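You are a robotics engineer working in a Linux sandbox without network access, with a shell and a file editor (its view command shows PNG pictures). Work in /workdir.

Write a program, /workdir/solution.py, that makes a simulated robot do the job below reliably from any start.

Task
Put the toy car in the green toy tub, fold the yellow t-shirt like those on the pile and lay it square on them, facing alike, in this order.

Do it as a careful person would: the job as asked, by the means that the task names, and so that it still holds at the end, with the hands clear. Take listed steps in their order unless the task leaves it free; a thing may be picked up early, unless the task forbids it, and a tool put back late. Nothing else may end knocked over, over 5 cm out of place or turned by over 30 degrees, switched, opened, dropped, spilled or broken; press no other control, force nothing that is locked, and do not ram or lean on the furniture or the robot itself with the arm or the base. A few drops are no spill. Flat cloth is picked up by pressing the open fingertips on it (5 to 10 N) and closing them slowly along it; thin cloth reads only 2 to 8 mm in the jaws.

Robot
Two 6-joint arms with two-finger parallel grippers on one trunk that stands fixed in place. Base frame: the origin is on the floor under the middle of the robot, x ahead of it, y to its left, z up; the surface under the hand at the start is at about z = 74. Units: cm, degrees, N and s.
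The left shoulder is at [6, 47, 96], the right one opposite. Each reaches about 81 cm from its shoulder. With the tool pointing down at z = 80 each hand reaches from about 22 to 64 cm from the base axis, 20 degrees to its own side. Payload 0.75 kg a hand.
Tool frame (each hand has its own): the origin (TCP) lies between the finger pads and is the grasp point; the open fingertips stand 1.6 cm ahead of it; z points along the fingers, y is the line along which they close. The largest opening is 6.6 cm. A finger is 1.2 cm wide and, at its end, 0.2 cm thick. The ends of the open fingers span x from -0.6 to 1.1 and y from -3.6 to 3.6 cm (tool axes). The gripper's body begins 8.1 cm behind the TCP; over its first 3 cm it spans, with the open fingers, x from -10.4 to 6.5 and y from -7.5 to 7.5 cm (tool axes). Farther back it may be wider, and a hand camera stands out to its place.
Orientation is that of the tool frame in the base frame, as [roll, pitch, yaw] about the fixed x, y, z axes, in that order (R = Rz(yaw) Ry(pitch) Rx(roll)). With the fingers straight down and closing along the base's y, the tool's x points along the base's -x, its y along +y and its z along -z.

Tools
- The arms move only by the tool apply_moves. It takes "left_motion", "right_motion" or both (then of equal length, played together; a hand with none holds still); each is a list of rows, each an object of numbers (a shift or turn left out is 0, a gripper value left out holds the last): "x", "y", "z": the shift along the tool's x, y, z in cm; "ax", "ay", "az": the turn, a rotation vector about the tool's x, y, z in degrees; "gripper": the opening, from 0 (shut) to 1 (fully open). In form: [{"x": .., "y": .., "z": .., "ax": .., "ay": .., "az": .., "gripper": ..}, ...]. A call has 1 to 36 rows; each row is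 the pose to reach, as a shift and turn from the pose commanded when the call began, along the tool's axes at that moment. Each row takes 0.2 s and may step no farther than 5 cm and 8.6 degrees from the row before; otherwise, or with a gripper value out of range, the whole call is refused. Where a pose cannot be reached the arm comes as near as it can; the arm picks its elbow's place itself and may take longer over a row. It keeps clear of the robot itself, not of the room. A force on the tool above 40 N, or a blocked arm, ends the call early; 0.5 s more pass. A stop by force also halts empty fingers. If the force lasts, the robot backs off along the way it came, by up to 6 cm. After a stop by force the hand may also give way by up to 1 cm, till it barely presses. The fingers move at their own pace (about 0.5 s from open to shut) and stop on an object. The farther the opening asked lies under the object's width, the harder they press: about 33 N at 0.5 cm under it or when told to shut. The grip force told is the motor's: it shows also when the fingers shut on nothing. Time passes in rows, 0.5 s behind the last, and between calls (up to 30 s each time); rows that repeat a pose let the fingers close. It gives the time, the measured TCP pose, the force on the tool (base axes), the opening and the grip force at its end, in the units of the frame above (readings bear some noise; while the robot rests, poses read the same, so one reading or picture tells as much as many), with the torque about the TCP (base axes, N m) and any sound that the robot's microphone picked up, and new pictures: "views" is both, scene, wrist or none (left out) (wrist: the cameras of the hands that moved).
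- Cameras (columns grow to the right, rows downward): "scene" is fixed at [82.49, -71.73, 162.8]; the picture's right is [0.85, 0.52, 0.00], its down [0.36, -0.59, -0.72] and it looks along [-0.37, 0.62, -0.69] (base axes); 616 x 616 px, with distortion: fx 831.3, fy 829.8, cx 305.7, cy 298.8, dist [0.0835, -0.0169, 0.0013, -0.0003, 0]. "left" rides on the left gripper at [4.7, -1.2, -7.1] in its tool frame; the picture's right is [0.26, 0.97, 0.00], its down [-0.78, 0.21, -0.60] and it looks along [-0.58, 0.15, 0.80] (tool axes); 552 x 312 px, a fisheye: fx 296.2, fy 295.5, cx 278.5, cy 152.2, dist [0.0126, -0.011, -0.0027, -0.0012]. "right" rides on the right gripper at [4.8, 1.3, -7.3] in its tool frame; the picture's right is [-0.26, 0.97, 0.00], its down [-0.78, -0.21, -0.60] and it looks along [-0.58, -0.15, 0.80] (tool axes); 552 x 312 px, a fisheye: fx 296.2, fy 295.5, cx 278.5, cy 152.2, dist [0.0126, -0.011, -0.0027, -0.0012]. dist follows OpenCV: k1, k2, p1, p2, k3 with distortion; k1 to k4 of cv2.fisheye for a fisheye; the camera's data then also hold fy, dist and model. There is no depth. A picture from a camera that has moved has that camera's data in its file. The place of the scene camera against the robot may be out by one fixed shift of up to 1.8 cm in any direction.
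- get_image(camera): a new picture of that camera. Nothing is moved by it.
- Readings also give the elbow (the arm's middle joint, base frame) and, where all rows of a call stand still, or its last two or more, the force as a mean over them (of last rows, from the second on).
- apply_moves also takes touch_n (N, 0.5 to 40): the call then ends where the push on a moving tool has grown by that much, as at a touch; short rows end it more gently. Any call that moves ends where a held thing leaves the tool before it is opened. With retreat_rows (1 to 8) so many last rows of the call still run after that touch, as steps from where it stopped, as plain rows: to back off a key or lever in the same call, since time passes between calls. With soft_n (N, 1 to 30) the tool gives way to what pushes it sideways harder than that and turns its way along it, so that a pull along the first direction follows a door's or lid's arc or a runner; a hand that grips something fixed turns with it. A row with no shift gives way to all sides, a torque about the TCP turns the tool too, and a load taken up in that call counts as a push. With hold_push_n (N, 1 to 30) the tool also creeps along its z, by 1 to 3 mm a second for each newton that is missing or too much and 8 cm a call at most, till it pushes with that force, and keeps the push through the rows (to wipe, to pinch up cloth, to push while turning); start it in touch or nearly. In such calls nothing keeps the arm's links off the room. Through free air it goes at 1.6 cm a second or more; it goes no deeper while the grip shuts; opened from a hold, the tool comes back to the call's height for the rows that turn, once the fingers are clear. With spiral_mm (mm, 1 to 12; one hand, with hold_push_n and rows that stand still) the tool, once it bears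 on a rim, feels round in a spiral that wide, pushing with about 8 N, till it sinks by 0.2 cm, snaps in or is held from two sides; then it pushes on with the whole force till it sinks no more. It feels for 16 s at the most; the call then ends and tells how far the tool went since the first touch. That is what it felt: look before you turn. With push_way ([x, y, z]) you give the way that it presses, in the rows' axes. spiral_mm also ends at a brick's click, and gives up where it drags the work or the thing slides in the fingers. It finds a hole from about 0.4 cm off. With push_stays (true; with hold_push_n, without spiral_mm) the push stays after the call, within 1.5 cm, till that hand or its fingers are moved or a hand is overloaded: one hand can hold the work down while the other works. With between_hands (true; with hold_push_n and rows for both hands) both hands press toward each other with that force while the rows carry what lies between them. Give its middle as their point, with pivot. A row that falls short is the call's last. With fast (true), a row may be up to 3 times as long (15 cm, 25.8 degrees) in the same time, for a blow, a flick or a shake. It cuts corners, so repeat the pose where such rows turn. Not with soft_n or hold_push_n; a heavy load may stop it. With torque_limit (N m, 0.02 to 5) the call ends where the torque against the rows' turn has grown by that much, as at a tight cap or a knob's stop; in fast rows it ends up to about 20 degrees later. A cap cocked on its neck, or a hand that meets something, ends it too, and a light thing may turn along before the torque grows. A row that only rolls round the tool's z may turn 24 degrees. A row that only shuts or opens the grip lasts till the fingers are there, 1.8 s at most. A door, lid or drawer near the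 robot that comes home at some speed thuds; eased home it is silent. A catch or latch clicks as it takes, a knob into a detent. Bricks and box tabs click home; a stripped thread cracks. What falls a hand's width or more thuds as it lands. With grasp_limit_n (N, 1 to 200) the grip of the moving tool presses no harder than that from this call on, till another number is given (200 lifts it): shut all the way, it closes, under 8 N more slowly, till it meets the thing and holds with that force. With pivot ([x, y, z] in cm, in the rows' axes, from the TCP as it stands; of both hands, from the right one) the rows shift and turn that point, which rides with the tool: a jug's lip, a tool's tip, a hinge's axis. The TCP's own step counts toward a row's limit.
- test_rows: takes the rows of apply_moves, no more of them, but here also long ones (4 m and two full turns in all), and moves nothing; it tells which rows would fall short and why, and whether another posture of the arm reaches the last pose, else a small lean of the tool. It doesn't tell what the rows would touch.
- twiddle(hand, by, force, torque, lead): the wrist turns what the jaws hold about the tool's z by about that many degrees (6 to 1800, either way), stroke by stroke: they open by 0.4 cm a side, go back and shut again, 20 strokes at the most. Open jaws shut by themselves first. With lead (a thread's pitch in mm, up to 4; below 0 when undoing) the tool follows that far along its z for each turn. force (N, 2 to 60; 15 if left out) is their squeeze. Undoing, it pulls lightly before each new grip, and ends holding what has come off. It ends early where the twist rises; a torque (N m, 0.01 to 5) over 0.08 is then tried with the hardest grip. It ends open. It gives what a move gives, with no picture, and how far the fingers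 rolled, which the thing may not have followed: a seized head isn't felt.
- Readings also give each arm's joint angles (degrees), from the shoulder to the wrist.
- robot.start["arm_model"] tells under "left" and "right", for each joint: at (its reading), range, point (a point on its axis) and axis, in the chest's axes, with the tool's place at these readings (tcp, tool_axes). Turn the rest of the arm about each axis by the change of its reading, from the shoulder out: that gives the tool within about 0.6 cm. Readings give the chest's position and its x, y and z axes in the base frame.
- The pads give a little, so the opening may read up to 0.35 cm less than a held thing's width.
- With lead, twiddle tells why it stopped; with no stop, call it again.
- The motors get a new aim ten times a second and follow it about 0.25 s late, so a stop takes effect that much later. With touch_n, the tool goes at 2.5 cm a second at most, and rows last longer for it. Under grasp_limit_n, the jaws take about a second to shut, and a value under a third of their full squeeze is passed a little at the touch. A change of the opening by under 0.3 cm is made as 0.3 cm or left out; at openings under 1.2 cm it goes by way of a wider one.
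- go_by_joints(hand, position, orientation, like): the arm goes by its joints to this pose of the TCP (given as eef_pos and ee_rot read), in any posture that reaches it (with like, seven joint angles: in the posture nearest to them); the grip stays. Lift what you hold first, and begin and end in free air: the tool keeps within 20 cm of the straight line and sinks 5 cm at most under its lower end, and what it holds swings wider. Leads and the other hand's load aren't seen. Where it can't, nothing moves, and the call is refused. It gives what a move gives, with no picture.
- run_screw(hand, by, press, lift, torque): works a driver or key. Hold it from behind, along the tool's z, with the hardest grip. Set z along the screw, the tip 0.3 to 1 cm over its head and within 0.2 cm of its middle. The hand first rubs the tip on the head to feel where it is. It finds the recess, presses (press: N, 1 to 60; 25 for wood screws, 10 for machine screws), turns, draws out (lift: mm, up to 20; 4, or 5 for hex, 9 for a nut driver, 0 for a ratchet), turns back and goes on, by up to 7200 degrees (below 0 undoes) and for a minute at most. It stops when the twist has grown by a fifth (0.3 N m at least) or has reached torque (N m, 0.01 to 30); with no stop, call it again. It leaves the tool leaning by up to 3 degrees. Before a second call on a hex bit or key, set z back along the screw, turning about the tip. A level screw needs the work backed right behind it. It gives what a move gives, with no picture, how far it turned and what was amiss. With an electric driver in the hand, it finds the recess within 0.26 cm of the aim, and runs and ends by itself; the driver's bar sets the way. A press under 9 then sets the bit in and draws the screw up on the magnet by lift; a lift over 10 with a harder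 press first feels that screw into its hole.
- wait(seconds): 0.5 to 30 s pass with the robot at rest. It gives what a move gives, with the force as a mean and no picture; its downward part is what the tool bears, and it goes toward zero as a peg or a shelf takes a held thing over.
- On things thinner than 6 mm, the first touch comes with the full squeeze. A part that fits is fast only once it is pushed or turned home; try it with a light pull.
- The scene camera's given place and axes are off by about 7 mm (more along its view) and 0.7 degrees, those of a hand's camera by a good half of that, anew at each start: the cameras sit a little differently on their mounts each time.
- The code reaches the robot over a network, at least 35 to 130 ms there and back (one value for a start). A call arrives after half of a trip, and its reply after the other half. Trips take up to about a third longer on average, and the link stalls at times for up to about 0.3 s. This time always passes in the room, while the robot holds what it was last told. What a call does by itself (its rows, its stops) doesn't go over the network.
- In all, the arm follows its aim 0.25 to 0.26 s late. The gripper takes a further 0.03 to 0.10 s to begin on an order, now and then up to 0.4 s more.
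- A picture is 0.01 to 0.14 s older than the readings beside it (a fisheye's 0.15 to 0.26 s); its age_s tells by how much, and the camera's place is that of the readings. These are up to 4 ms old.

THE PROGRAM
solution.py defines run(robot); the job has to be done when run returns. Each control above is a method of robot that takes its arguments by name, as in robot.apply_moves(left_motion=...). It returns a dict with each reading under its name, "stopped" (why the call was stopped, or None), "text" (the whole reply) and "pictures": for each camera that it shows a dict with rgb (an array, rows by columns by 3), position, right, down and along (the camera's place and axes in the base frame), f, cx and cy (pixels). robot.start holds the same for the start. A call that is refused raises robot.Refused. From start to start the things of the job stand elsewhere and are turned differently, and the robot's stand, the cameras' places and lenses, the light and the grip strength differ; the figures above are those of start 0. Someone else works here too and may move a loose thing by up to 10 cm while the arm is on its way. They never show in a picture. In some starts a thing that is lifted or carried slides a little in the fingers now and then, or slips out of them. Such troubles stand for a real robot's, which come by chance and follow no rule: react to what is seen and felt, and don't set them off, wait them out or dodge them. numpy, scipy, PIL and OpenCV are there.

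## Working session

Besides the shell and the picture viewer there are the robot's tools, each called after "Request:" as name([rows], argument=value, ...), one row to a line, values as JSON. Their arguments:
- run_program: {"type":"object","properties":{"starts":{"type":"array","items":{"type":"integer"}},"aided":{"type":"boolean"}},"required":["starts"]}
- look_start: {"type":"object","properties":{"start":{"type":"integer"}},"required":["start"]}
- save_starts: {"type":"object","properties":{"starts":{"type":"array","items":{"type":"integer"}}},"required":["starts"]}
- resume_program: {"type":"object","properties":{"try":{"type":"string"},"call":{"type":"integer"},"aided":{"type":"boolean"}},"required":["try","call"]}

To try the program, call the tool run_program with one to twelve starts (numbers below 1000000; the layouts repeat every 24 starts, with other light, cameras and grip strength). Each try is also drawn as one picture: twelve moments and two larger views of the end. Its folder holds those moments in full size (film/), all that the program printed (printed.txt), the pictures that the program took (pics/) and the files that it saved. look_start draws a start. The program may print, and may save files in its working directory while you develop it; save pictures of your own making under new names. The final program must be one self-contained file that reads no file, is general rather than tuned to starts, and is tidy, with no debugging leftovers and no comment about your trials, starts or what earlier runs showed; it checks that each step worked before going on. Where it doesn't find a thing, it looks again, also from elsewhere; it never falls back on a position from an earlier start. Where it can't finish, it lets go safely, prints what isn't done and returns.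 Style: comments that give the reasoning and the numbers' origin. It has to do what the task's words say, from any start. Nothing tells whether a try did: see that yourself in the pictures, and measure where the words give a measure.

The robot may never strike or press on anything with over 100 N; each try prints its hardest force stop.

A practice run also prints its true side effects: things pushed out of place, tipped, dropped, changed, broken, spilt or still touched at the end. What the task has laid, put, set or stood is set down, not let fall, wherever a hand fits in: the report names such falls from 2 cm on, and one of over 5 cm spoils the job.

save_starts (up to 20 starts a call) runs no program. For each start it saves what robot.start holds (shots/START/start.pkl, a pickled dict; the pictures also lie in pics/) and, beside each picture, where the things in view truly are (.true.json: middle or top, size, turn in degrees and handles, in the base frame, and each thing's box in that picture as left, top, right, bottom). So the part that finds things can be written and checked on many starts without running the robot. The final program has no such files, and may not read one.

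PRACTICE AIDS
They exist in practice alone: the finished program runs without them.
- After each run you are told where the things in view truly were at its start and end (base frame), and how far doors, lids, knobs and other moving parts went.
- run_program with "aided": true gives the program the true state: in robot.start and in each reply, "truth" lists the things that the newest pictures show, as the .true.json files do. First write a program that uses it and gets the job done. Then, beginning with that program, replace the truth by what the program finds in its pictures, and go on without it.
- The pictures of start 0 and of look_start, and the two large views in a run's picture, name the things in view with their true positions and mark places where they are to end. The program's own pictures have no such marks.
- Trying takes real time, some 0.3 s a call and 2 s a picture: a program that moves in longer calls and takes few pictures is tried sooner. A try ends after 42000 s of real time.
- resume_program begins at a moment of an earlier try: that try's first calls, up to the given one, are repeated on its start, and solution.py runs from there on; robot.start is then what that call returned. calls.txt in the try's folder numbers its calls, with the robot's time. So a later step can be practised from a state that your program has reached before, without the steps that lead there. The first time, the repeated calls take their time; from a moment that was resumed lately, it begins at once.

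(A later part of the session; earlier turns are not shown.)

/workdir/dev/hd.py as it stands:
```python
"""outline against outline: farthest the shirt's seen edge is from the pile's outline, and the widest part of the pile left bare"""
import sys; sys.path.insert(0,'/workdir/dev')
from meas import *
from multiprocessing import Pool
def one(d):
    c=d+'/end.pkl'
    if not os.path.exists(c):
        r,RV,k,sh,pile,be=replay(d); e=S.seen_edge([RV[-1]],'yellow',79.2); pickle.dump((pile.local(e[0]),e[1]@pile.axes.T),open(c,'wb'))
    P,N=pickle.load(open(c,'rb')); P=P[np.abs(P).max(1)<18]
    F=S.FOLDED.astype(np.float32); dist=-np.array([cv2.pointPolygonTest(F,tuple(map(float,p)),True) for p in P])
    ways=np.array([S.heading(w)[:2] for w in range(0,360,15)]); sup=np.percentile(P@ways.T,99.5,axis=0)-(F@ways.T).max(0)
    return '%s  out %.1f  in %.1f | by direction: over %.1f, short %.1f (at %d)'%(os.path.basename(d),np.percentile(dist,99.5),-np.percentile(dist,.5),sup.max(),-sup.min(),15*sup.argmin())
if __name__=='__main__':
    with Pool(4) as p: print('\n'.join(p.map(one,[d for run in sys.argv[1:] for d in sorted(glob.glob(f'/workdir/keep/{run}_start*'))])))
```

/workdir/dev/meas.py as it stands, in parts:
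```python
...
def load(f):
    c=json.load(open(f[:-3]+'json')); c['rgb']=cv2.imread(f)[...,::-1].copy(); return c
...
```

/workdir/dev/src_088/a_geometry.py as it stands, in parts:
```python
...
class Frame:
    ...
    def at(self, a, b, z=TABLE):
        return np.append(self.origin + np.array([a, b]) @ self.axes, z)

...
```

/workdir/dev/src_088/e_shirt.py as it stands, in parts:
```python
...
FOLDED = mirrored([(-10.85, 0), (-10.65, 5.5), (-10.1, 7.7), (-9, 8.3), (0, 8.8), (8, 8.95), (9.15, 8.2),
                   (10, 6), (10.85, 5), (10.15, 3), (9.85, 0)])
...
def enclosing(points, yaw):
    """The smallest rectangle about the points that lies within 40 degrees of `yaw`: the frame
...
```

Request:
run_program(starts=[420,421,422,423,424,425,426,427,428,429,430,431])

```text
start 420: the program ran to its end; ended at 323 s after 167 calls; force stops 0; side effects: none; picture: runs/088_start420/film.png
truly, at the start (base frame, cm): toy car middle [36.8, 17.9, 76.2], turned -102.0 degrees; toy tub top [49.9, 28.8, 74.4], turned -71.0 degrees; yellow t-shirt middle [48.1, -13.9, 74.2], its own corners (two of the hem, then the upper outer ends) [[27.2, -33.3, 74.2], [23.1, -0.2, 74.2], [56.4, 12.5, 74.3], [62.6, -37.6, 74.3]], the middle of its top edge [68.2, -11.5, 74.2], 100% lying open; green toy tub middle [49.9, 28.8, 76.2], turned -71.0 degrees
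truly, at the end (base frame, cm): toy car middle [50.1, 28.5, 76.6], turned -71.0 degrees; toy tub top [49.9, 28.8, 74.4], turned -71.0 degrees; yellow t-shirt middle [39.0, -51.8, 79.6], its own corners (two of the hem, then the upper outer ends) [[47.9, -54.2, 78.8], [43.0, -54.4, 78.3], [44.4, -47.5, 79.2], [42.4, -58.0, 79.9]], the middle of its top edge [48.3, -55.8, 78.5], 25% lying open; folded blue t-shirt middle [40.0, -51.6, 77.1], turned -111.0 degrees; folded red t-shirt middle [40.9, -51.2, 75.0], turned -114.0 degrees; green toy tub middle [49.9, 28.8, 76.2], turned -71.0 degrees
The shirt is folded to 22.4 x 17.7 cm and lies within 1.1 cm of the pile's edges.

start 421: the program ran to its end; ended at 379 s after 202 calls; force stops 0; side effects: none; picture: runs/088_start421/film.png
truly, at the start (base frame, cm): toy car middle [36.4, 13.4, 76.2], turned 7.0 degrees; toy tub top [49.7, 11.8, 74.4], turned -99.0 degrees; yellow t-shirt middle [48.1, -23.9, 74.2], its own corners (two of the hem, then the upper outer ends) [[27.2, -43.3, 74.2], [23.1, -10.2, 74.2], [56.4, 2.5, 74.3], [62.6, -47.6, 74.3]], the middle of its top edge [68.2, -21.5, 74.2], 100% lying open; green toy tub middle [49.7, 11.8, 76.2], turned -99.0 degrees; folded blue t-shirt middle [41.8, -63.9, 77.1], turned -75.0 degrees; folded red t-shirt middle [42.8, -62.7, 75.0], turned -78.0 degrees
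truly, at the end (base frame, cm): toy car middle [49.6, 11.7, 76.6], turned 81.0 degrees; toy tub top [49.7, 11.8, 74.4], turned -99.0 degrees; yellow t-shirt middle [41.6, -64.3, 79.7], its own corners (two of the hem, then the upper outer ends) [[51.1, -60.4, 78.7], [43.0, -65.0, 79.0], [45.3, -58.6, 79.9], [47.6, -65.9, 80.1]], the middle of its top edge [52.4, -61.8, 78.5], 26% lying open; folded blue t-shirt middle [41.8, -63.9, 77.1], turned -75.0 degrees; folded red t-shirt middle [42.8, -62.7, 75.0], turned -78.0 degrees; green toy tub middle [49.7, 11.8, 76.2], turned -99.0 degrees
The shirt is folded to 21.8 x 17.9 cm and lies within 1.4 cm of the pile's edges.

start 422: the program ran to its end; ended at 350 s after 180 calls; force stops 0; side effects: none; picture: runs/088_start422/film.png
truly, at the start (base frame, cm): toy car middle [33.0, 9.9, 76.2], turned 150.0 degrees; toy tub top [46.3, 10.5, 74.4], turned -102.0 degrees; yellow t-shirt middle [58.0, -24.0, 74.2], its own corners (two of the hem, then the upper outer ends) [[36.9, -43.2, 74.2], [33.1, -10.1, 74.2], [66.5, 2.4, 74.3], [72.3, -47.8, 74.3]], the middle of its top edge [78.2, -21.7, 74.2], 100% lying open; green toy tub middle [46.3, 10.5, 76.2], turned -102.0 degrees
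truly, at the end (base frame, cm): toy car middle [46.0, 9.7, 76.6], turned 79.0 degrees; toy tub top [46.3, 10.5, 74.4], turned -102.0 degrees; yellow t-shirt middle [50.1, -61.1, 79.7], its own corners (two of the hem, then the upper outer ends) [[59.3, -56.5, 78.8], [57.3, -61.6, 78.3], [53.2, -55.0, 79.1], [55.5, -64.2, 80.8]], the middle of its top edge [60.5, -59.8, 78.4], 25% lying open; green toy tub middle [46.3, 10.5, 76.2], turned -102.0 degrees; folded blue t-shirt middle [50.7, -61.8, 77.1], turned -78.0 degrees; folded red t-shirt middle [51.7, -60.6, 75.0], turned -80.0 degrees
The shirt is folded to 20.9 x 19.2 cm and lies within 1.8 cm of the pile's edges.

start 423: the program ran to its end; ended at 355 s after 187 calls; force stops 0; side effects: none; picture: runs/088_start423/film.png
truly, at the start (base frame, cm): toy car middle [33.0, 16.2, 76.2], turned 123.0 degrees; toy tub top [46.3, 15.7, 74.4], turned -114.0 degrees; yellow t-shirt middle [53.1, -18.9, 74.2], its own corners (two of the hem, then the upper outer ends) [[32.2, -38.3, 74.2], [28.1, -5.2, 74.2], [61.4, 7.5, 74.3], [67.6, -42.6, 74.3]], the middle of its top edge [73.2, -16.5, 74.2], 100% lying open; green toy tub middle [46.3, 15.7, 76.2], turned -114.0 degrees
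truly, at the end (base frame, cm): toy car middle [46.1, 15.3, 76.6], turned -113.0 degrees; toy tub top [46.3, 15.7, 74.4], turned -114.0 degrees; yellow t-shirt middle [42.6, -59.4, 79.6], its own corners (two of the hem, then the upper outer ends) [[53.0, -55.2, 79.0], [50.7, -59.4, 79.0], [46.3, -54.1, 79.2], [48.3, -63.2, 80.2]], the middle of its top edge [53.7, -58.9, 78.3], 26% lying open; folded blue t-shirt middle [43.3, -59.8, 77.1], turned -87.0 degrees; green toy tub middle [46.3, 15.7, 76.2], turned -114.0 degrees; folded red t-shirt middle [44.4, -59.2, 75.0], turned -89.0 degrees
The shirt is folded to 21.7 x 18.9 cm and lies within 1.3 cm of the pile's edges.

start 424: the program ran to its end; ended at 304 s after 161 calls; force stops 0; side effects: none; picture: runs/088_start424/film.png
truly, at the start (base frame, cm): toy car middle [36.5, 7.2, 76.2], turned 20.0 degrees; toy tub top [56.4, 10.5, 74.4], turned -89.0 degrees; yellow t-shirt middle [48.1, -28.9, 74.2], its own corners (two of the hem, then the upper outer ends) [[27.2, -48.3, 74.2], [23.1, -15.2, 74.2], [56.4, -2.5, 74.3], [62.6, -52.6, 74.3]], the middle of its top edge [68.2, -26.5, 74.2], 100% lying open; folded blue t-shirt middle [41.4, -64.3, 77.1], turned -95.0 degrees; folded red t-shirt middle [42.4, -64.5, 75.0], turned -98.0 degrees; green toy tub middle [56.4, 10.5, 76.2], turned -89.0 degrees
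truly, at the end (base frame, cm): toy car middle [55.9, 10.5, 76.6], turned 91.0 degrees; toy tub top [56.4, 10.5, 74.4], turned -89.0 degrees; yellow t-shirt middle [40.7, -63.8, 79.7], its own corners (two of the hem, then the upper outer ends) [[51.1, -61.1, 78.7], [48.8, -66.3, 78.6], [45.6, -60.5, 80.1], [45.4, -68.6, 80.4]], the middle of its top edge [51.5, -65.6, 78.3], 25% lying open; folded blue t-shirt middle [41.4, -64.3, 77.1], turned -95.0 degrees; folded red t-shirt middle [42.4, -64.5, 75.0], turned -98.0 degrees; green toy tub middle [56.4, 10.5, 76.2], turned -89.0 degrees
The shirt is folded to 22.1 x 18.1 cm and lies within 1.3 cm of the pile's edges.

start 425: the program ran to its end; ended at 342 s after 169 calls; force stops 0; side effects: none; picture: runs/088_start425/film.png
truly, at the start (base frame, cm): toy car middle [36.5, 15.7, 76.2], turned 119.0 degrees; toy tub top [49.0, 10.8, 74.4], turned -87.0 degrees; yellow t-shirt middle [55.7, -24.0, 74.2], its own corners (two of the hem, then the upper outer ends) [[36.1, -44.6, 74.2], [29.9, -11.9, 74.2], [62.3, 3.0, 74.3], [71.7, -46.6, 74.3]], the middle of its top edge [75.6, -20.2, 74.2], 100% lying open; green toy tub middle [49.0, 10.8, 76.2], turned -87.0 degrees
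truly, at the end (base frame, cm): toy car middle [48.9, 10.1, 76.6], turned 93.0 degrees; toy tub top [49.0, 10.8, 74.4], turned -87.0 degrees; yellow t-shirt middle [52.2, -63.3, 79.5], its own corners (two of the hem, then the upper outer ends) [[60.2, -59.4, 79.1], [61.0, -62.6, 79.2], [55.8, -58.2, 79.6], [58.4, -64.4, 80.3]], the middle of its top edge [63.4, -61.8, 78.5], 27% lying open; green toy tub middle [49.0, 10.8, 76.2], turned -87.0 degrees; folded blue t-shirt middle [52.8, -63.5, 77.1], turned -83.0 degrees; folded red t-shirt middle [53.9, -62.5, 75.0], turned -86.0 degrees
The shirt is folded to 22.3 x 18.9 cm and lies within 1.3 cm of the pile's edges.

start 426: the program ran to its end; ended at 301 s after 154 calls; force stops 0; side effects: none; picture: runs/088_start426/film.png
truly, at the start (base frame, cm): toy car middle [37.7, 12.3, 76.2], turned -46.0 degrees; toy tub top [61.2, 23.3, 74.4], turned -62.0 degrees; yellow t-shirt middle [53.1, -18.9, 74.2], its own corners (two of the hem, then the upper outer ends) [[32.2, -38.3, 74.2], [28.1, -5.2, 74.2], [61.4, 7.5, 74.3], [67.6, -42.6, 74.3]], the middle of its top edge [73.2, -16.5, 74.2], 100% lying open; green toy tub middle [61.2, 23.3, 76.2], turned -62.0 degrees
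truly, at the end (base frame, cm): toy car middle [61.2, 22.3, 76.6], turned 117.0 degrees; toy tub top [61.2, 23.3, 74.4], turned -62.0 degrees; yellow t-shirt middle [41.7, -60.8, 79.5], its own corners (two of the hem, then the upper outer ends) [[51.5, -56.0, 79.4], [50.5, -60.7, 79.6], [44.3, -54.6, 79.9], [47.7, -63.5, 80.3]], the middle of its top edge [52.3, -58.5, 78.8], 26% lying open; folded blue t-shirt middle [42.4, -60.2, 77.1], turned -76.0 degrees; folded red t-shirt middle [43.4, -58.9, 75.0], turned -79.0 degrees; green toy tub middle [61.2, 23.3, 76.2], turned -62.0 degrees
The shirt is folded to 21.4 x 19.0 cm and lies within 1.2 cm of the pile's edges.

start 427: the program ran to its end; ended at 287 s after 153 calls; force stops 0; side effects: none; picture: runs/088_start427/film.png
truly, at the start (base frame, cm): toy car middle [33.2, 13.9, 76.2], turned 155.0 degrees; toy tub top [56.4, 13.8, 74.4], turned -86.0 degrees; yellow t-shirt middle [54.5, -22.8, 74.2], its own corners (two of the hem, then the upper outer ends) [[33.4, -42.0, 74.2], [29.6, -8.9, 74.2], [63.1, 3.5, 74.3], [68.7, -46.6, 74.3]], the middle of its top edge [74.7, -20.6, 74.2], 100% lying open; green toy tub middle [56.4, 13.8, 76.2], turned -86.0 degrees
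truly, at the end (base frame, cm): toy car middle [56.2, 14.1, 76.6], turned 94.0 degrees; toy tub top [56.4, 13.8, 74.4], turned -86.0 degrees; yellow t-shirt middle [44.4, -66.4, 79.8], its own corners (two of the hem, then the upper outer ends) [[51.7, -67.9, 78.5], [50.7, -69.5, 78.3], [49.8, -61.8, 79.8], [50.1, -71.3, 80.6]], the middle of its top edge [54.9, -69.2, 78.4], 24% lying open; folded blue t-shirt middle [45.2, -66.8, 77.1], turned -104.0 degrees; folded red t-shirt middle [46.2, -66.8, 75.0], turned -106.0 degrees; green toy tub middle [56.4, 13.8, 76.2], turned -86.0 degrees
The shirt is folded to 22.6 x 18.2 cm and lies within 1.7 cm of the pile's edges.

start 428: the program ran to its end; ended at 288 s after 153 calls; force stops 0; side effects: none; picture: runs/088_start428/film.png
truly, at the start (base frame, cm): toy car middle [41.7, 21.5, 76.2], turned -153.0 degrees; toy tub top [59.2, 24.4, 74.4], turned -94.0 degrees; yellow t-shirt middle [58.1, -18.9, 74.2], its own corners (two of the hem, then the upper outer ends) [[37.2, -38.3, 74.2], [33.1, -5.2, 74.2], [66.4, 7.5, 74.3], [72.6, -42.6, 74.3]], the middle of its top edge [78.2, -16.5, 74.2], 100% lying open; folded blue t-shirt middle [48.8, -54.6, 77.1], turned -88.0 degrees; folded red t-shirt middle [49.8, -54.1, 75.0], turned -91.0 degrees
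truly, at the end (base frame, cm): toy car middle [58.6, 24.4, 76.6], turned -95.0 degrees; toy tub top [59.2, 24.4, 74.4], turned -94.0 degrees; yellow t-shirt middle [48.1, -54.7, 79.6], its own corners (two of the hem, then the upper outer ends) [[56.6, -49.7, 79.3], [56.3, -55.0, 78.8], [53.3, -51.0, 79.9], [54.7, -57.3, 80.6]], the middle of its top edge [57.4, -54.4, 78.4], 25% lying open; folded blue t-shirt middle [48.8, -54.6, 77.1], turned -88.0 degrees; folded red t-shirt middle [49.8, -54.1, 75.0], turned -91.0 degrees; green toy tub middle [59.2, 24.4, 76.2], turned -94.0 degrees
The shirt is folded to 21.6 x 18.0 cm and lies within 0.9 cm of the pile's edges.

start 429: the program ran to its end; ended at 332 s after 179 calls; force stops 0; side effects: none; picture: runs/088_start429/film.png
truly, at the start (base frame, cm): toy car middle [33.4, 9.0, 76.2], turned 15.0 degrees; toy tub top [48.9, 27.4, 74.4], turned -120.0 degrees; yellow t-shirt middle [48.1, -13.9, 74.2], its own corners (two of the hem, then the upper outer ends) [[27.2, -33.3, 74.2], [23.1, -0.2, 74.2], [56.4, 12.5, 74.3], [62.6, -37.6, 74.3]], the middle of its top edge [68.2, -11.5, 74.2], 100% lying open; green toy tub middle [48.9, 27.4, 76.2], turned -120.0 degrees
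truly, at the end (base frame, cm): toy car middle [49.1, 27.6, 76.6], turned 60.0 degrees; toy tub top [48.9, 27.4, 74.4], turned -120.0 degrees; yellow t-shirt middle [41.6, -54.7, 79.5], its own corners (two of the hem, then the upper outer ends) [[50.5, -50.5, 78.6], [43.4, -52.7, 79.2], [44.6, -48.1, 79.2], [48.5, -53.5, 80.1]], the middle of its top edge [52.5, -52.6, 78.3], 26% lying open; folded blue t-shirt middle [42.4, -55.0, 77.1], turned -71.0 degrees; green toy tub middle [48.9, 27.4, 76.2], turned -120.0 degrees; folded red t-shirt middle [43.3, -54.0, 75.0], turned -74.0 degrees
The shirt is folded to 21.6 x 18.7 cm and lies within 1.4 cm of the pile's edges.

start 430: the program ran to its end; ended at 291 s after 154 calls; force stops 0; side effects: none; picture: runs/088_start430/film.png
truly, at the start (base frame, cm): toy car middle [35.0, 0.7, 76.2], turned -21.0 degrees; toy tub top [57.2, 11.8, 74.4], turned -91.0 degrees; yellow t-shirt middle [53.1, -23.9, 74.2], its own corners (two of the hem, then the upper outer ends) [[32.2, -43.3, 74.2], [28.1, -10.2, 74.2], [61.4, 2.5, 74.3], [67.6, -47.6, 74.3]], the middle of its top edge [73.2, -21.5, 74.2], 100% lying open; green toy tub middle [57.2, 11.8, 76.2], turned -91.0 degrees; folded blue t-shirt middle [49.7, -69.2, 77.1], turned -77.0 degrees; folded red t-shirt middle [50.7, -67.9, 75.0], turned -79.0 degrees
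truly, at the end (base frame, cm): toy car middle [57.3, 12.1, 76.6], turned -86.0 degrees; toy tub top [57.2, 11.8, 74.4], turned -91.0 degrees; yellow t-shirt middle [48.9, -69.3, 79.6], its own corners (two of the hem, then the upper outer ends) [[56.4, -63.2, 78.9], [56.7, -67.8, 79.7], [52.7, -63.0, 79.9], [55.6, -72.6, 80.1]], the middle of its top edge [60.1, -66.6, 78.3], 26% lying open; folded blue t-shirt middle [49.7, -69.2, 77.1], turned -77.0 degrees; green toy tub middle [57.2, 11.8, 76.2], turned -91.0 degrees; fan capacitor middle [35.4, 75.5, 74.9], turned -84.0 degrees; folded red t-shirt middle [50.7, -67.9, 75.0], turned -79.0 degrees
The shirt is folded to 22.2 x 17.6 cm and lies within 1.4 cm of the pile's edges.

start 431: the program ran to its end; ended at 305 s after 165 calls; force stops 0; side effects: none; picture: runs/088_start431/film.png
truly, at the start (base frame, cm): toy car middle [34.0, 2.9, 76.2], turned 119.0 degrees; toy tub top [49.0, 14.5, 74.4], turned -65.0 degrees; yellow t-shirt middle [47.6, -24.0, 74.2], its own corners (two of the hem, then the upper outer ends) [[27.6, -44.3, 74.2], [22.0, -11.5, 74.2], [54.6, 2.9, 74.3], [63.2, -46.9, 74.3]], the middle of its top edge [67.6, -20.5, 74.2], 100% lying open; green toy tub middle [49.0, 14.5, 76.2], turned -65.0 degrees
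truly, at the end (base frame, cm): toy car middle [49.4, 14.2, 76.6], turned -64.0 degrees; toy tub top [49.0, 14.5, 74.4], turned -65.0 degrees; yellow t-shirt middle [41.8, -67.4, 79.7], its own corners (two of the hem, then the upper outer ends) [[50.5, -69.6, 78.8], [48.9, -73.0, 78.9], [48.1, -65.3, 79.8], [45.9, -72.7, 80.9]], the middle of its top edge [51.7, -71.9, 78.6], 25% lying open; green toy tub middle [49.0, 14.5, 76.2], turned -65.0 degrees; folded blue t-shirt middle [42.2, -67.8, 77.1], turned -111.0 degrees; folded red t-shirt middle [43.1, -67.5, 75.0], turned -113.0 degrees
The shirt is folded to 22.1 x 17.5 cm and lies within 1.4 cm of the pile's edges.
```

```bash
cd /workdir; for d in runs/088_*; do [ -d keep/$(basename $d) ] || cp -r $d/pics keep/$(basename $d); done; cat > dev/old.py <<'E'
import sys,glob,pickle; sys.path.insert(0,'/workdir/dev')
from meas import S,np
for run in sys.argv[1:]:
  for d in sorted(glob.glob(f'/workdir/keep/{run}_*/end.pkl')):
    P,N=pickle.load(open(d,'rb')); f,L,W=S.enclosing(P[np.linalg.norm(P,axis=1)<28],0)
    c=np.array([f.at(a*L/2,b*W/2)[:2] for a in(-1,1) for b in(-1,1)]); print(d.split('start')[1][:3],'%.1f'%np.abs(np.abs(c)-S.FOLDED.max(0)).max(),end=' | ')
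print()
E
OMP_NUM_THREADS=1 python3 dev/hd.py 088 >/dev/null; python3 dev/old.py 087 088; python3 dev/meas.py 088 | cut -c1-60
```

```text
408 1.1 | 409 1.1 | 410 1.5 | 411 0.8 | 412 0.6 | 413 2.9 | 414 1.3 | 415 1.6 | 416 1.1 | 417 2.3 | 418 0.8 | 419 1.5 | 420 1.4 | 421 1.7 | 422 1.5 | 423 0.7 | 424 0.8 | 425 1.3 | 426 1.6 | 427 1.1 | 428 0.3 | 429 1.8 | 430 1.1 | 431 1.2 | 
420 box 22.4 x 17.7 turn 2.5 mid [ 0.4 -0.8] a -11.0 11.5 le
421 box 21.8 x 17.9 turn -5.0 mid [ 0.9 -0.5] a -10.6 11.6 l
422 box 20.9 x 19.2 turn -3.5 mid [0.5 0.2] a -10.4 11.2 lef
423 box 21.7 x 18.9 turn 0.0 mid [0.5 0.2] a -10.4 11.4 left
424 box 22.1 x 18.1 turn 0.0 mid [ 0.6 -0. ] a -10.5 11.7 le
425 box 22.3 x 18.9 turn 2.5 mid [ 0.6 -0.1] a -10.9 11.9 le
426 box 21.4 x 19.0 turn -4.5 mid [ 0.4 -0.3] a -10.9 11.4 l
427 box 22.6 x 18.2 turn -0.5 mid [ 0.5 -0.1] a -10.8 12.0 l
428 box 21.6 x 18.0 turn 0.0 mid [ 0.1 -0.3] a -10.7 11.0 le
429 box 21.6 x 18.7 turn -5.5 mid [0.6 0.4] a -10.6 11.8 lef
430 box 22.2 x 17.6 turn 2.5 mid [ 0.5 -0.4] a -10.8 11.9 le
431 box 22.1 x 17.5 turn -1.5 mid [0.8 0.1] a -10.3 12.0 lef
```

View /workdir/dev/s.jpg

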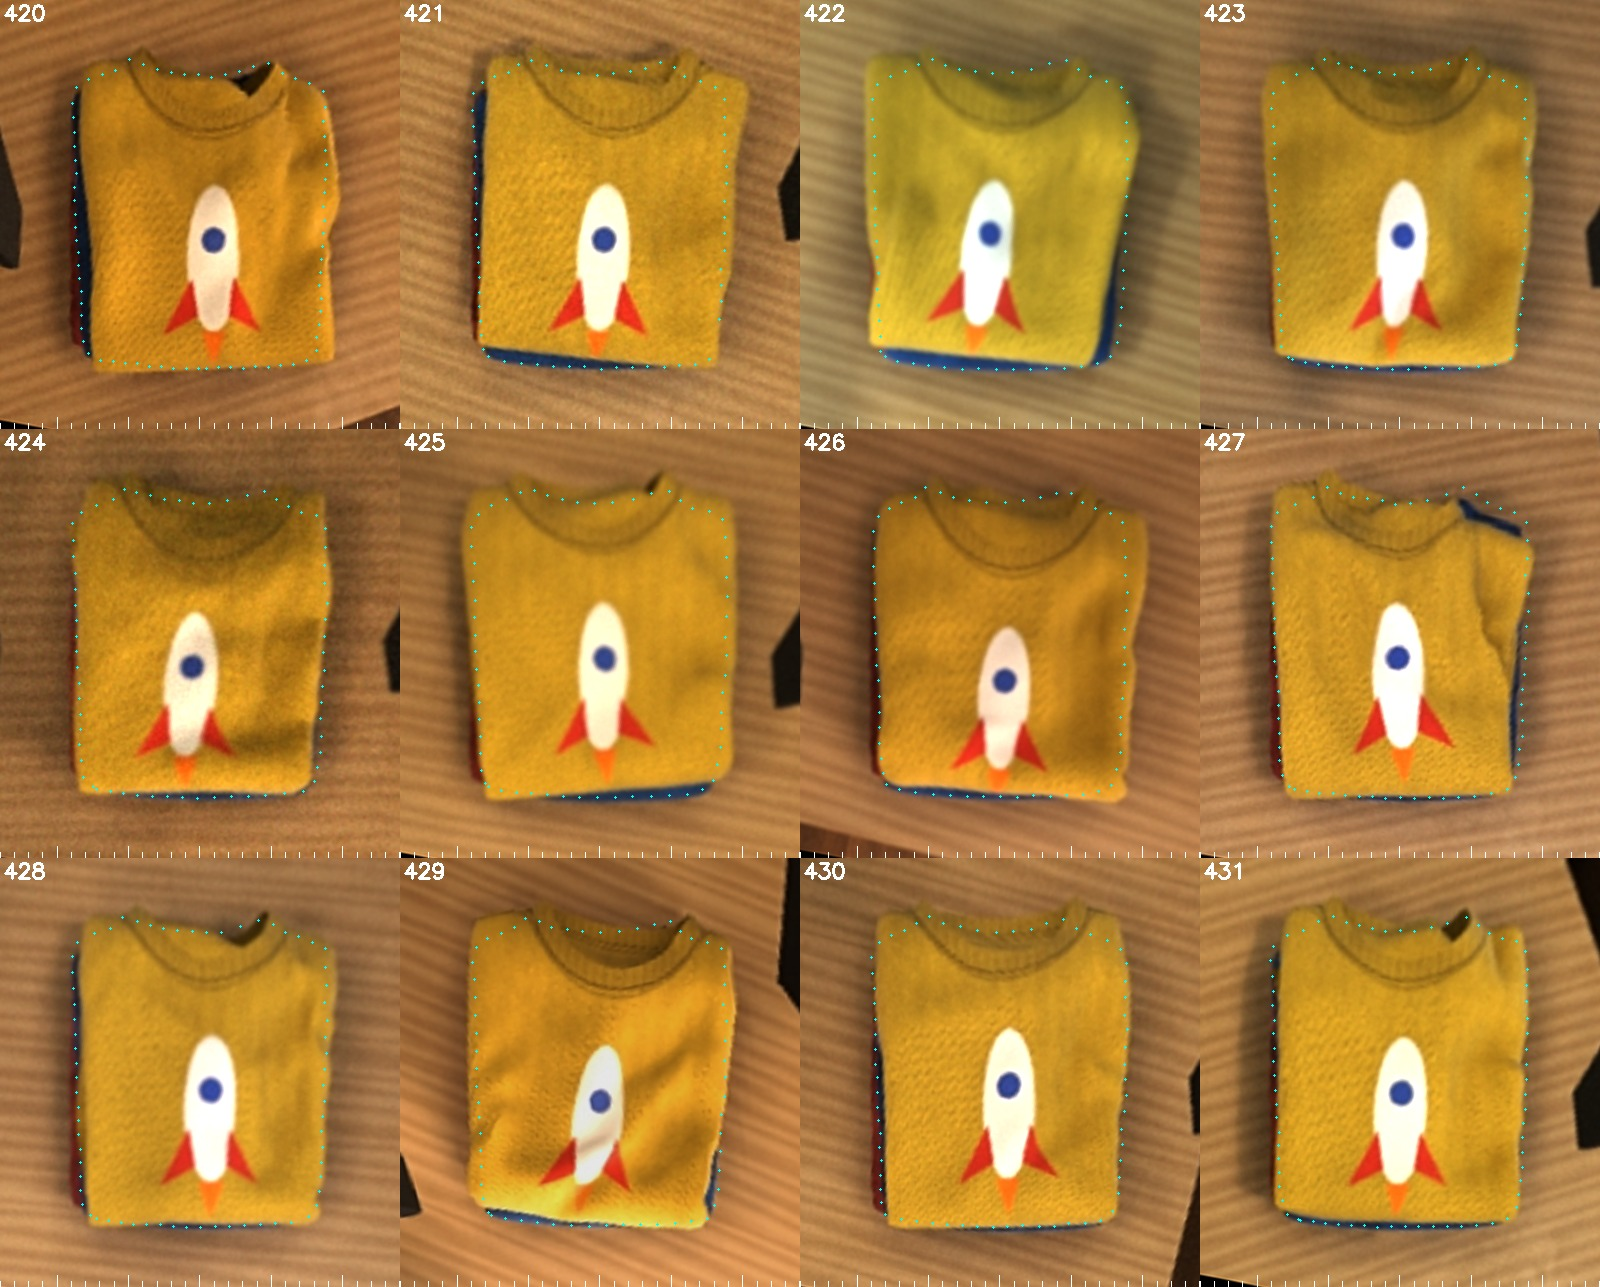

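```bash
cd /workdir && cmp solution.py dev/final_088.py && echo same && wc -l solution.py && python3 -c "import ast;ast.parse(open('solution.py').read());print('ok')"
```

```text
same
1320 solution.py
ok
```

Request:
run_program(starts=[432,433,434,435,436,437,438,439,440,441,442,443])

```text
start 432: the program ran to its end; ended at 286 s after 153 calls; force stops 0; side effects: none; picture: runs/089_start432/film.png
truly, at the start (base frame, cm): toy car middle [36.4, 4.7, 76.2], turned 9.0 degrees; toy tub top [56.8, 14.3, 74.4], turned -116.0 degrees; yellow t-shirt middle [53.1, -23.9, 74.2], its own corners (two of the hem, then the upper outer ends) [[32.2, -43.3, 74.2], [28.1, -10.2, 74.2], [61.4, 2.5, 74.3], [67.6, -47.6, 74.3]], the middle of its top edge [73.2, -21.5, 74.2], 100% lying open; folded blue t-shirt middle [47.9, -66.8, 77.1], turned -109.0 degrees; folded red t-shirt middle [48.8, -66.6, 75.0], turned -111.0 degrees; green toy tub middle [56.8, 14.3, 76.2], turned -116.0 degrees
truly, at the end (base frame, cm): toy car middle [56.6, 14.5, 76.6], turned 64.0 degrees; toy tub top [56.8, 14.3, 74.4], turned -116.0 degrees; yellow t-shirt middle [47.4, -66.4, 79.6], its own corners (two of the hem, then the upper outer ends) [[56.7, -67.3, 79.9], [55.3, -69.9, 78.8], [53.4, -62.1, 79.9], [50.2, -72.6, 80.7]], the middle of its top edge [56.6, -70.5, 78.6], 26% lying open; folded blue t-shirt middle [47.9, -66.8, 77.1], turned -109.0 degrees; folded red t-shirt middle [48.8, -66.6, 75.0], turned -111.0 degrees; green toy tub middle [56.8, 14.3, 76.2], turned -116.0 degrees
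The shirt is folded to 21.7 x 17.7 cm and lies within 1.0 cm of the pile's edges.

start 433: the program ran to its end; ended at 332 s after 172 calls; force stops 0; side effects: none; picture: runs/089_start433/film.png
truly, at the start (base frame, cm): toy car middle [44.7, 14.8, 76.2], turned -85.0 degrees; toy tub top [65.0, 18.6, 74.4], turned -72.0 degrees; yellow t-shirt middle [57.1, -18.2, 74.2], its own corners (two of the hem, then the upper outer ends) [[36.2, -37.6, 74.2], [32.1, -4.5, 74.2], [65.4, 8.2, 74.3], [71.6, -41.9, 74.3]], the middle of its top edge [77.2, -15.8, 74.2], 100% lying open; green toy tub middle [65.0, 18.6, 76.2], turned -72.0 degrees
truly, at the end (base frame, cm): toy car middle [64.4, 18.7, 76.6], turned -68.0 degrees; toy tub top [65.0, 18.6, 74.4], turned -72.0 degrees; yellow t-shirt middle [50.2, -60.1, 79.5], its own corners (two of the hem, then the upper outer ends) [[59.4, -58.2, 78.7], [55.0, -61.3, 79.2], [54.2, -53.7, 79.3], [56.9, -62.5, 79.6]], the middle of its top edge [62.1, -59.0, 78.3], 26% lying open; folded blue t-shirt middle [52.0, -59.9, 77.1], turned -82.0 degrees; folded red t-shirt middle [53.2, -58.8, 75.0], turned -84.0 degrees; green toy tub middle [65.0, 18.6, 76.2], turned -72.0 degrees
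The shirt is folded to 22.9 x 17.7 cm and lies within 1.2 cm of the pile's edges.

start 434: the program ran to its end; ended at 320 s after 160 calls; force stops 0; side effects: none; picture: runs/089_start434/film.png
truly, at the start (base frame, cm): toy car middle [34.1, 5.4, 76.2], turned 75.0 degrees; toy tub top [47.3, 14.6, 74.4], turned -100.0 degrees; yellow t-shirt middle [49.2, -24.7, 74.2], its own corners (two of the hem, then the upper outer ends) [[28.9, -44.7, 74.2], [23.8, -11.8, 74.2], [56.7, 2.0, 74.3], [64.5, -47.8, 74.3]], the middle of its top edge [69.2, -21.5, 74.2], 100% lying open; green toy tub middle [47.3, 14.6, 76.2], turned -100.0 degrees
truly, at the end (base frame, cm): toy car middle [47.6, 14.2, 76.6], turned 81.0 degrees; toy tub top [47.3, 14.6, 74.4], turned -100.0 degrees; yellow t-shirt middle [36.7, -67.9, 79.7], its own corners (two of the hem, then the upper outer ends) [[43.8, -69.3, 78.3], [45.2, -70.8, 78.6], [42.1, -64.0, 79.6], [40.0, -73.7, 81.2]], the middle of its top edge [46.6, -70.8, 78.7], 24% lying open; green toy tub middle [47.3, 14.6, 76.2], turned -100.0 degrees; folded blue t-shirt middle [37.1, -67.7, 77.1], turned -96.0 degrees; folded red t-shirt middle [38.1, -68.0, 75.0], turned -99.0 degrees
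The shirt is folded to 21.1 x 17.4 cm and lies within 1.6 cm of the pile's edges.

start 435: the program ran to its end; ended at 327 s after 161 calls; force stops 0; side effects: none; picture: runs/089_start435/film.png
truly, at the start (base frame, cm): toy car middle [22.9, -3.1, 76.2], turned -28.0 degrees; toy tub top [43.2, 8.4, 74.4], turned -88.0 degrees; yellow t-shirt middle [48.1, -23.9, 74.2], its own corners (two of the hem, then the upper outer ends) [[27.2, -43.3, 74.2], [23.1, -10.2, 74.2], [56.4, 2.5, 74.3], [62.6, -47.6, 74.3]], the middle of its top edge [68.2, -21.5, 74.2], 100% lying open; green toy tub middle [43.2, 8.4, 76.2], turned -88.0 degrees; folded blue t-shirt middle [44.7, -66.3, 77.1], turned -72.0 degrees; folded red t-shirt middle [45.7, -65.2, 75.0], turned -75.0 degrees
truly, at the end (base frame, cm): toy car middle [43.1, 8.1, 76.6], turned -88.0 degrees; toy tub top [43.2, 8.4, 74.4], turned -88.0 degrees; yellow t-shirt middle [44.9, -66.8, 79.7], its own corners (two of the hem, then the upper outer ends) [[51.7, -65.2, 78.6], [52.8, -64.8, 78.3], [48.4, -60.8, 79.6], [51.2, -69.4, 80.3]], the middle of its top edge [54.3, -64.6, 78.4], 25% lying open; folded blue t-shirt middle [44.7, -66.3, 77.1], turned -72.0 degrees; folded red t-shirt middle [45.7, -65.2, 75.0], turned -75.0 degrees; green toy tub middle [43.2, 8.4, 76.2], turned -88.0 degrees
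The shirt is folded to 21.5 x 18.1 cm and lies within 1.1 cm of the pile's edges.

start 436: the program ran to its end; ended at 298 s after 157 calls; force stops 0; side effects: none; picture: runs/089_start436/film.png
truly, at the start (base frame, cm): toy car middle [31.1, 11.9, 76.2], turned 154.0 degrees; toy tub top [48.1, 13.2, 74.4], turned -100.0 degrees; yellow t-shirt middle [53.1, -18.9, 74.2], its own corners (two of the hem, then the upper outer ends) [[32.2, -38.3, 74.2], [28.1, -5.2, 74.2], [61.4, 7.6, 74.3], [67.6, -42.5, 74.3]], the middle of its top edge [73.2, -16.4, 74.2], 100% lying open; green toy tub middle [48.1, 13.2, 76.2], turned -100.0 degrees
truly, at the end (base frame, cm): toy car middle [48.1, 13.1, 76.6], turned 80.0 degrees; toy tub top [48.1, 13.2, 74.4], turned -100.0 degrees; yellow t-shirt middle [48.9, -59.2, 79.7], its own corners (two of the hem, then the upper outer ends) [[57.6, -59.7, 79.7], [56.2, -60.4, 79.9], [54.8, -56.7, 79.2], [53.5, -63.6, 80.8]], the middle of its top edge [60.1, -62.0, 78.3], 26% lying open; folded blue t-shirt middle [50.0, -58.8, 77.1], turned -96.0 degrees; folded red t-shirt middle [51.0, -59.1, 75.0], turned -99.0 degrees; green toy tub middle [48.1, 13.2, 76.2], turned -100.0 degrees
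The shirt is folded to 21.8 x 18.2 cm and lies within 1.1 cm of the pile's edges.

start 437: the program ran to its end; ended at 356 s after 196 calls; force stops 0; side effects: none; picture: runs/089_start437/film.png
truly, at the start (base frame, cm): toy car middle [46.3, 12.7, 76.2], turned -65.0 degrees; toy tub top [64.2, 23.8, 74.4], turned -94.0 degrees; yellow t-shirt middle [58.1, -18.9, 74.2], its own corners (two of the hem, then the upper outer ends) [[37.2, -38.3, 74.2], [33.1, -5.2, 74.2], [66.4, 7.6, 74.3], [72.6, -42.5, 74.3]], the middle of its top edge [78.2, -16.4, 74.2], 100% lying open; green toy tub middle [64.2, 23.8, 76.2], turned -94.0 degrees
truly, at the end (base frame, cm): toy car middle [63.7, 23.8, 76.6], turned -78.0 degrees; toy tub top [62.9, 24.1, 74.4], turned -89.0 degrees; yellow t-shirt middle [50.5, -64.2, 79.6], its own corners (two of the hem, then the upper outer ends) [[56.5, -56.4, 79.0], [57.8, -62.1, 79.0], [54.5, -59.6, 79.5], [57.8, -65.3, 80.1]], the middle of its top edge [61.0, -61.1, 78.5], 25% lying open; folded blue t-shirt middle [50.6, -63.3, 77.1], turned -72.0 degrees; folded red t-shirt middle [51.5, -62.2, 75.0], turned -75.0 degrees; green toy tub middle [62.9, 24.1, 76.2], turned -89.0 degrees
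The shirt is folded to 21.8 x 18.5 cm and lies within 1.5 cm of the pile's edges.

start 438: the program ran to its end; ended at 316 s after 167 calls; force stops 0; side effects: none; picture: runs/089_start438/film.png
truly, at the start (base frame, cm): toy car middle [37.2, 13.2, 76.2], turned 60.0 degrees; toy tub top [49.0, -1.8, 74.4], turned -93.0 degrees; yellow t-shirt middle [58.8, -28.1, 74.2], its own corners (two of the hem, then the upper outer ends) [[37.8, -47.4, 74.2], [33.8, -14.4, 74.2], [67.2, -1.7, 74.3], [73.3, -51.8, 74.3]], the middle of its top edge [78.9, -25.7, 74.2], 100% lying open; green toy tub middle [49.0, -1.8, 76.2], turned -93.0 degrees; folded blue t-shirt middle [51.7, -72.1, 77.1], turned -83.0 degrees; folded red t-shirt middle [52.9, -71.2, 75.0], turned -86.0 degrees
truly, at the end (base frame, cm): toy car middle [48.6, -1.0, 76.6], turned 83.0 degrees; toy tub top [49.0, -1.8, 74.4], turned -93.0 degrees; yellow t-shirt middle [51.1, -71.8, 79.7], its own corners (two of the hem, then the upper outer ends) [[58.7, -68.1, 79.2], [59.1, -71.4, 79.8], [54.9, -65.7, 80.2], [56.9, -75.4, 80.4]], the middle of its top edge [62.5, -71.0, 78.3], 26% lying open
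The shirt is folded to 22.0 x 18.5 cm and lies within 1.4 cm of the pile's edges.

start 439: the program ran to its end; ended at 337 s after 187 calls; force stops 0; side effects: none; picture: runs/089_start439/film.png
truly, at the start (base frame, cm): toy car middle [36.6, 20.1, 76.2], turned 141.0 degrees; toy tub top [49.7, 20.3, 74.4], turned -97.0 degrees; yellow t-shirt middle [58.1, -18.9, 74.2], its own corners (two of the hem, then the upper outer ends) [[37.2, -38.3, 74.2], [33.1, -5.2, 74.2], [66.4, 7.5, 74.3], [72.6, -42.6, 74.3]], the middle of its top edge [78.2, -16.5, 74.2], 100% lying open; green toy tub middle [49.7, 20.3, 76.2], turned -97.0 degrees
truly, at the end (base frame, cm): toy car middle [49.4, 19.3, 76.6], turned -96.0 degrees; toy tub top [49.7, 20.3, 74.4], turned -97.0 degrees; yellow t-shirt middle [56.8, -56.0, 79.7], its own corners (two of the hem, then the upper outer ends) [[66.8, -51.4, 79.5], [59.9, -54.1, 79.5], [61.5, -51.6, 79.5], [63.3, -57.9, 79.8]], the middle of its top edge [67.2, -56.0, 78.7], 25% lying open; green toy tub middle [49.7, 20.3, 76.2], turned -97.0 degrees; folded blue t-shirt middle [58.2, -56.0, 77.1], turned -85.0 degrees; folded red t-shirt middle [59.5, -55.3, 75.0], turned -88.0 degrees
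The shirt is folded to 21.2 x 18.5 cm and lies within 1.3 cm of the pile's edges.

start 440: the program ran to its end; ended at 297 s after 158 calls; force stops 0; side effects: none; picture: runs/089_start440/film.png
truly, at the start (base frame, cm): toy car middle [29.4, 6.4, 76.2], turned -46.0 degrees; toy tub top [48.9, 13.0, 74.4], turned -103.0 degrees; yellow t-shirt middle [48.1, -23.9, 74.2], its own corners (two of the hem, then the upper outer ends) [[27.2, -43.3, 74.2], [23.1, -10.2, 74.2], [56.4, 2.5, 74.3], [62.6, -47.5, 74.3]], the middle of its top edge [68.2, -21.4, 74.2], 100% lying open; green toy tub middle [48.9, 13.0, 76.2], turned -103.0 degrees
truly, at the end (base frame, cm): toy car middle [48.8, 13.0, 76.6], turned 77.0 degrees; toy tub top [48.9, 13.0, 74.4], turned -103.0 degrees; yellow t-shirt middle [36.6, -62.2, 79.5], its own corners (two of the hem, then the upper outer ends) [[45.9, -58.9, 79.3], [45.3, -63.1, 78.6], [41.3, -56.7, 79.2], [41.2, -67.4, 80.4]], the middle of its top edge [47.0, -61.8, 78.3], 25% lying open; folded blue t-shirt middle [37.1, -62.3, 77.1], turned -90.0 degrees; folded red t-shirt middle [38.1, -62.0, 75.0], turned -92.0 degrees; green toy tub middle [48.9, 13.0, 76.2], turned -103.0 degrees
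The shirt is folded to 21.9 x 18.4 cm and lies within 1.2 cm of the pile's edges.

start 441: the program ran to its end; ended at 309 s after 160 calls; force stops 0; side effects: none; picture: runs/089_start441/film.png
truly, at the start (base frame, cm): toy car middle [38.5, 17.3, 76.2], turned -74.0 degrees; toy tub top [56.8, 15.9, 74.4], turned -86.0 degrees; yellow t-shirt middle [50.2, -24.7, 74.2], its own corners (two of the hem, then the upper outer ends) [[29.1, -43.8, 74.2], [25.3, -10.8, 74.2], [58.8, 1.7, 74.3], [64.5, -48.5, 74.3]], the middle of its top edge [70.4, -22.4, 74.2], 100% lying open; green toy tub middle [56.8, 15.9, 76.2], turned -86.0 degrees
truly, at the end (base frame, cm): toy car middle [56.6, 15.8, 76.6], turned -85.0 degrees; toy tub top [56.8, 15.9, 74.4], turned -86.0 degrees; yellow t-shirt middle [41.9, -59.7, 79.6], its own corners (two of the hem, then the upper outer ends) [[51.7, -59.7, 78.9], [49.2, -61.9, 78.4], [46.9, -55.2, 79.2], [45.8, -64.8, 80.3]], the middle of its top edge [52.6, -62.9, 78.4], 26% lying open; folded blue t-shirt middle [43.1, -59.8, 77.1], turned -103.0 degrees; folded red t-shirt middle [44.1, -59.9, 75.0], turned -105.0 degrees; green toy tub middle [56.8, 15.9, 76.2], turned -86.0 degrees
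The shirt is folded to 22.5 x 17.9 cm and lies within 0.8 cm of the pile's edges.

start 442: the program ran to its end; ended at 333 s after 172 calls; force stops 0; side effects: none; picture: runs/089_start442/film.png
truly, at the start (base frame, cm): toy car middle [38.5, 15.0, 76.2], turned -146.0 degrees; toy tub top [54.1, 12.2, 74.4], turned -96.0 degrees; yellow t-shirt middle [59.9, -24.9, 74.2], its own corners (two of the hem, then the upper outer ends) [[38.7, -44.0, 74.2], [35.1, -10.9, 74.2], [68.6, 1.4, 74.3], [74.1, -48.8, 74.3]], the middle of its top edge [80.1, -22.7, 74.2], 100% lying open; green toy tub middle [54.1, 12.2, 76.2], turned -96.0 degrees
truly, at the end (base frame, cm): toy car middle [53.6, 12.2, 76.6], turned -96.0 degrees; toy tub top [54.1, 12.2, 74.4], turned -96.0 degrees; yellow t-shirt middle [45.9, -66.7, 79.7], its own corners (two of the hem, then the upper outer ends) [[54.3, -66.0, 78.7], [48.8, -65.9, 79.3], [52.8, -64.2, 79.9], [51.8, -70.7, 81.2]], the middle of its top edge [56.7, -69.4, 78.6], 25% lying open; folded blue t-shirt middle [46.7, -67.0, 77.1], turned -95.0 degrees; folded red t-shirt middle [47.7, -67.2, 75.0], turned -98.0 degrees; green toy tub middle [54.1, 12.2, 76.2], turned -96.0 degrees
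Not done: laying the folded shirt square on the pile (it is folded to 22.8 x 18.1 cm and lies within 2.9 cm of the pile's edges)

start 443: the program ran to its end; ended at 306 s after 170 calls; force stops 0; side effects: none; picture: runs/089_start443/film.png
truly, at the start (base frame, cm): toy car middle [41.1, -6.3, 76.2], turned 83.0 degrees; toy tub top [55.3, 9.3, 74.4], turned -56.0 degrees; yellow t-shirt middle [47.3, -30.1, 74.2], its own corners (two of the hem, then the upper outer ends) [[26.1, -49.2, 74.2], [22.5, -16.0, 74.2], [56.1, -3.8, 74.3], [61.4, -54.0, 74.3]], the middle of its top edge [67.5, -28.0, 74.2], 100% lying open; green toy tub middle [55.3, 9.3, 76.2], turned -56.0 degrees
truly, at the end (base frame, cm): toy car middle [55.1, 9.0, 76.6], turned 123.0 degrees; toy tub top [55.3, 9.4, 74.4], turned -56.0 degrees; yellow t-shirt middle [48.5, -73.8, 79.7], its own corners (two of the hem, then the upper outer ends) [[56.0, -67.9, 78.7], [58.1, -72.9, 78.8], [49.9, -67.0, 79.5], [55.1, -75.2, 80.5]], the middle of its top edge [57.6, -67.8, 78.3], 26% lying open; green toy tub middle [55.3, 9.4, 76.2], turned -56.0 degrees
The shirt is folded to 21.3 x 19.0 cm and lies within 1.4 cm of the pile's edges.
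```

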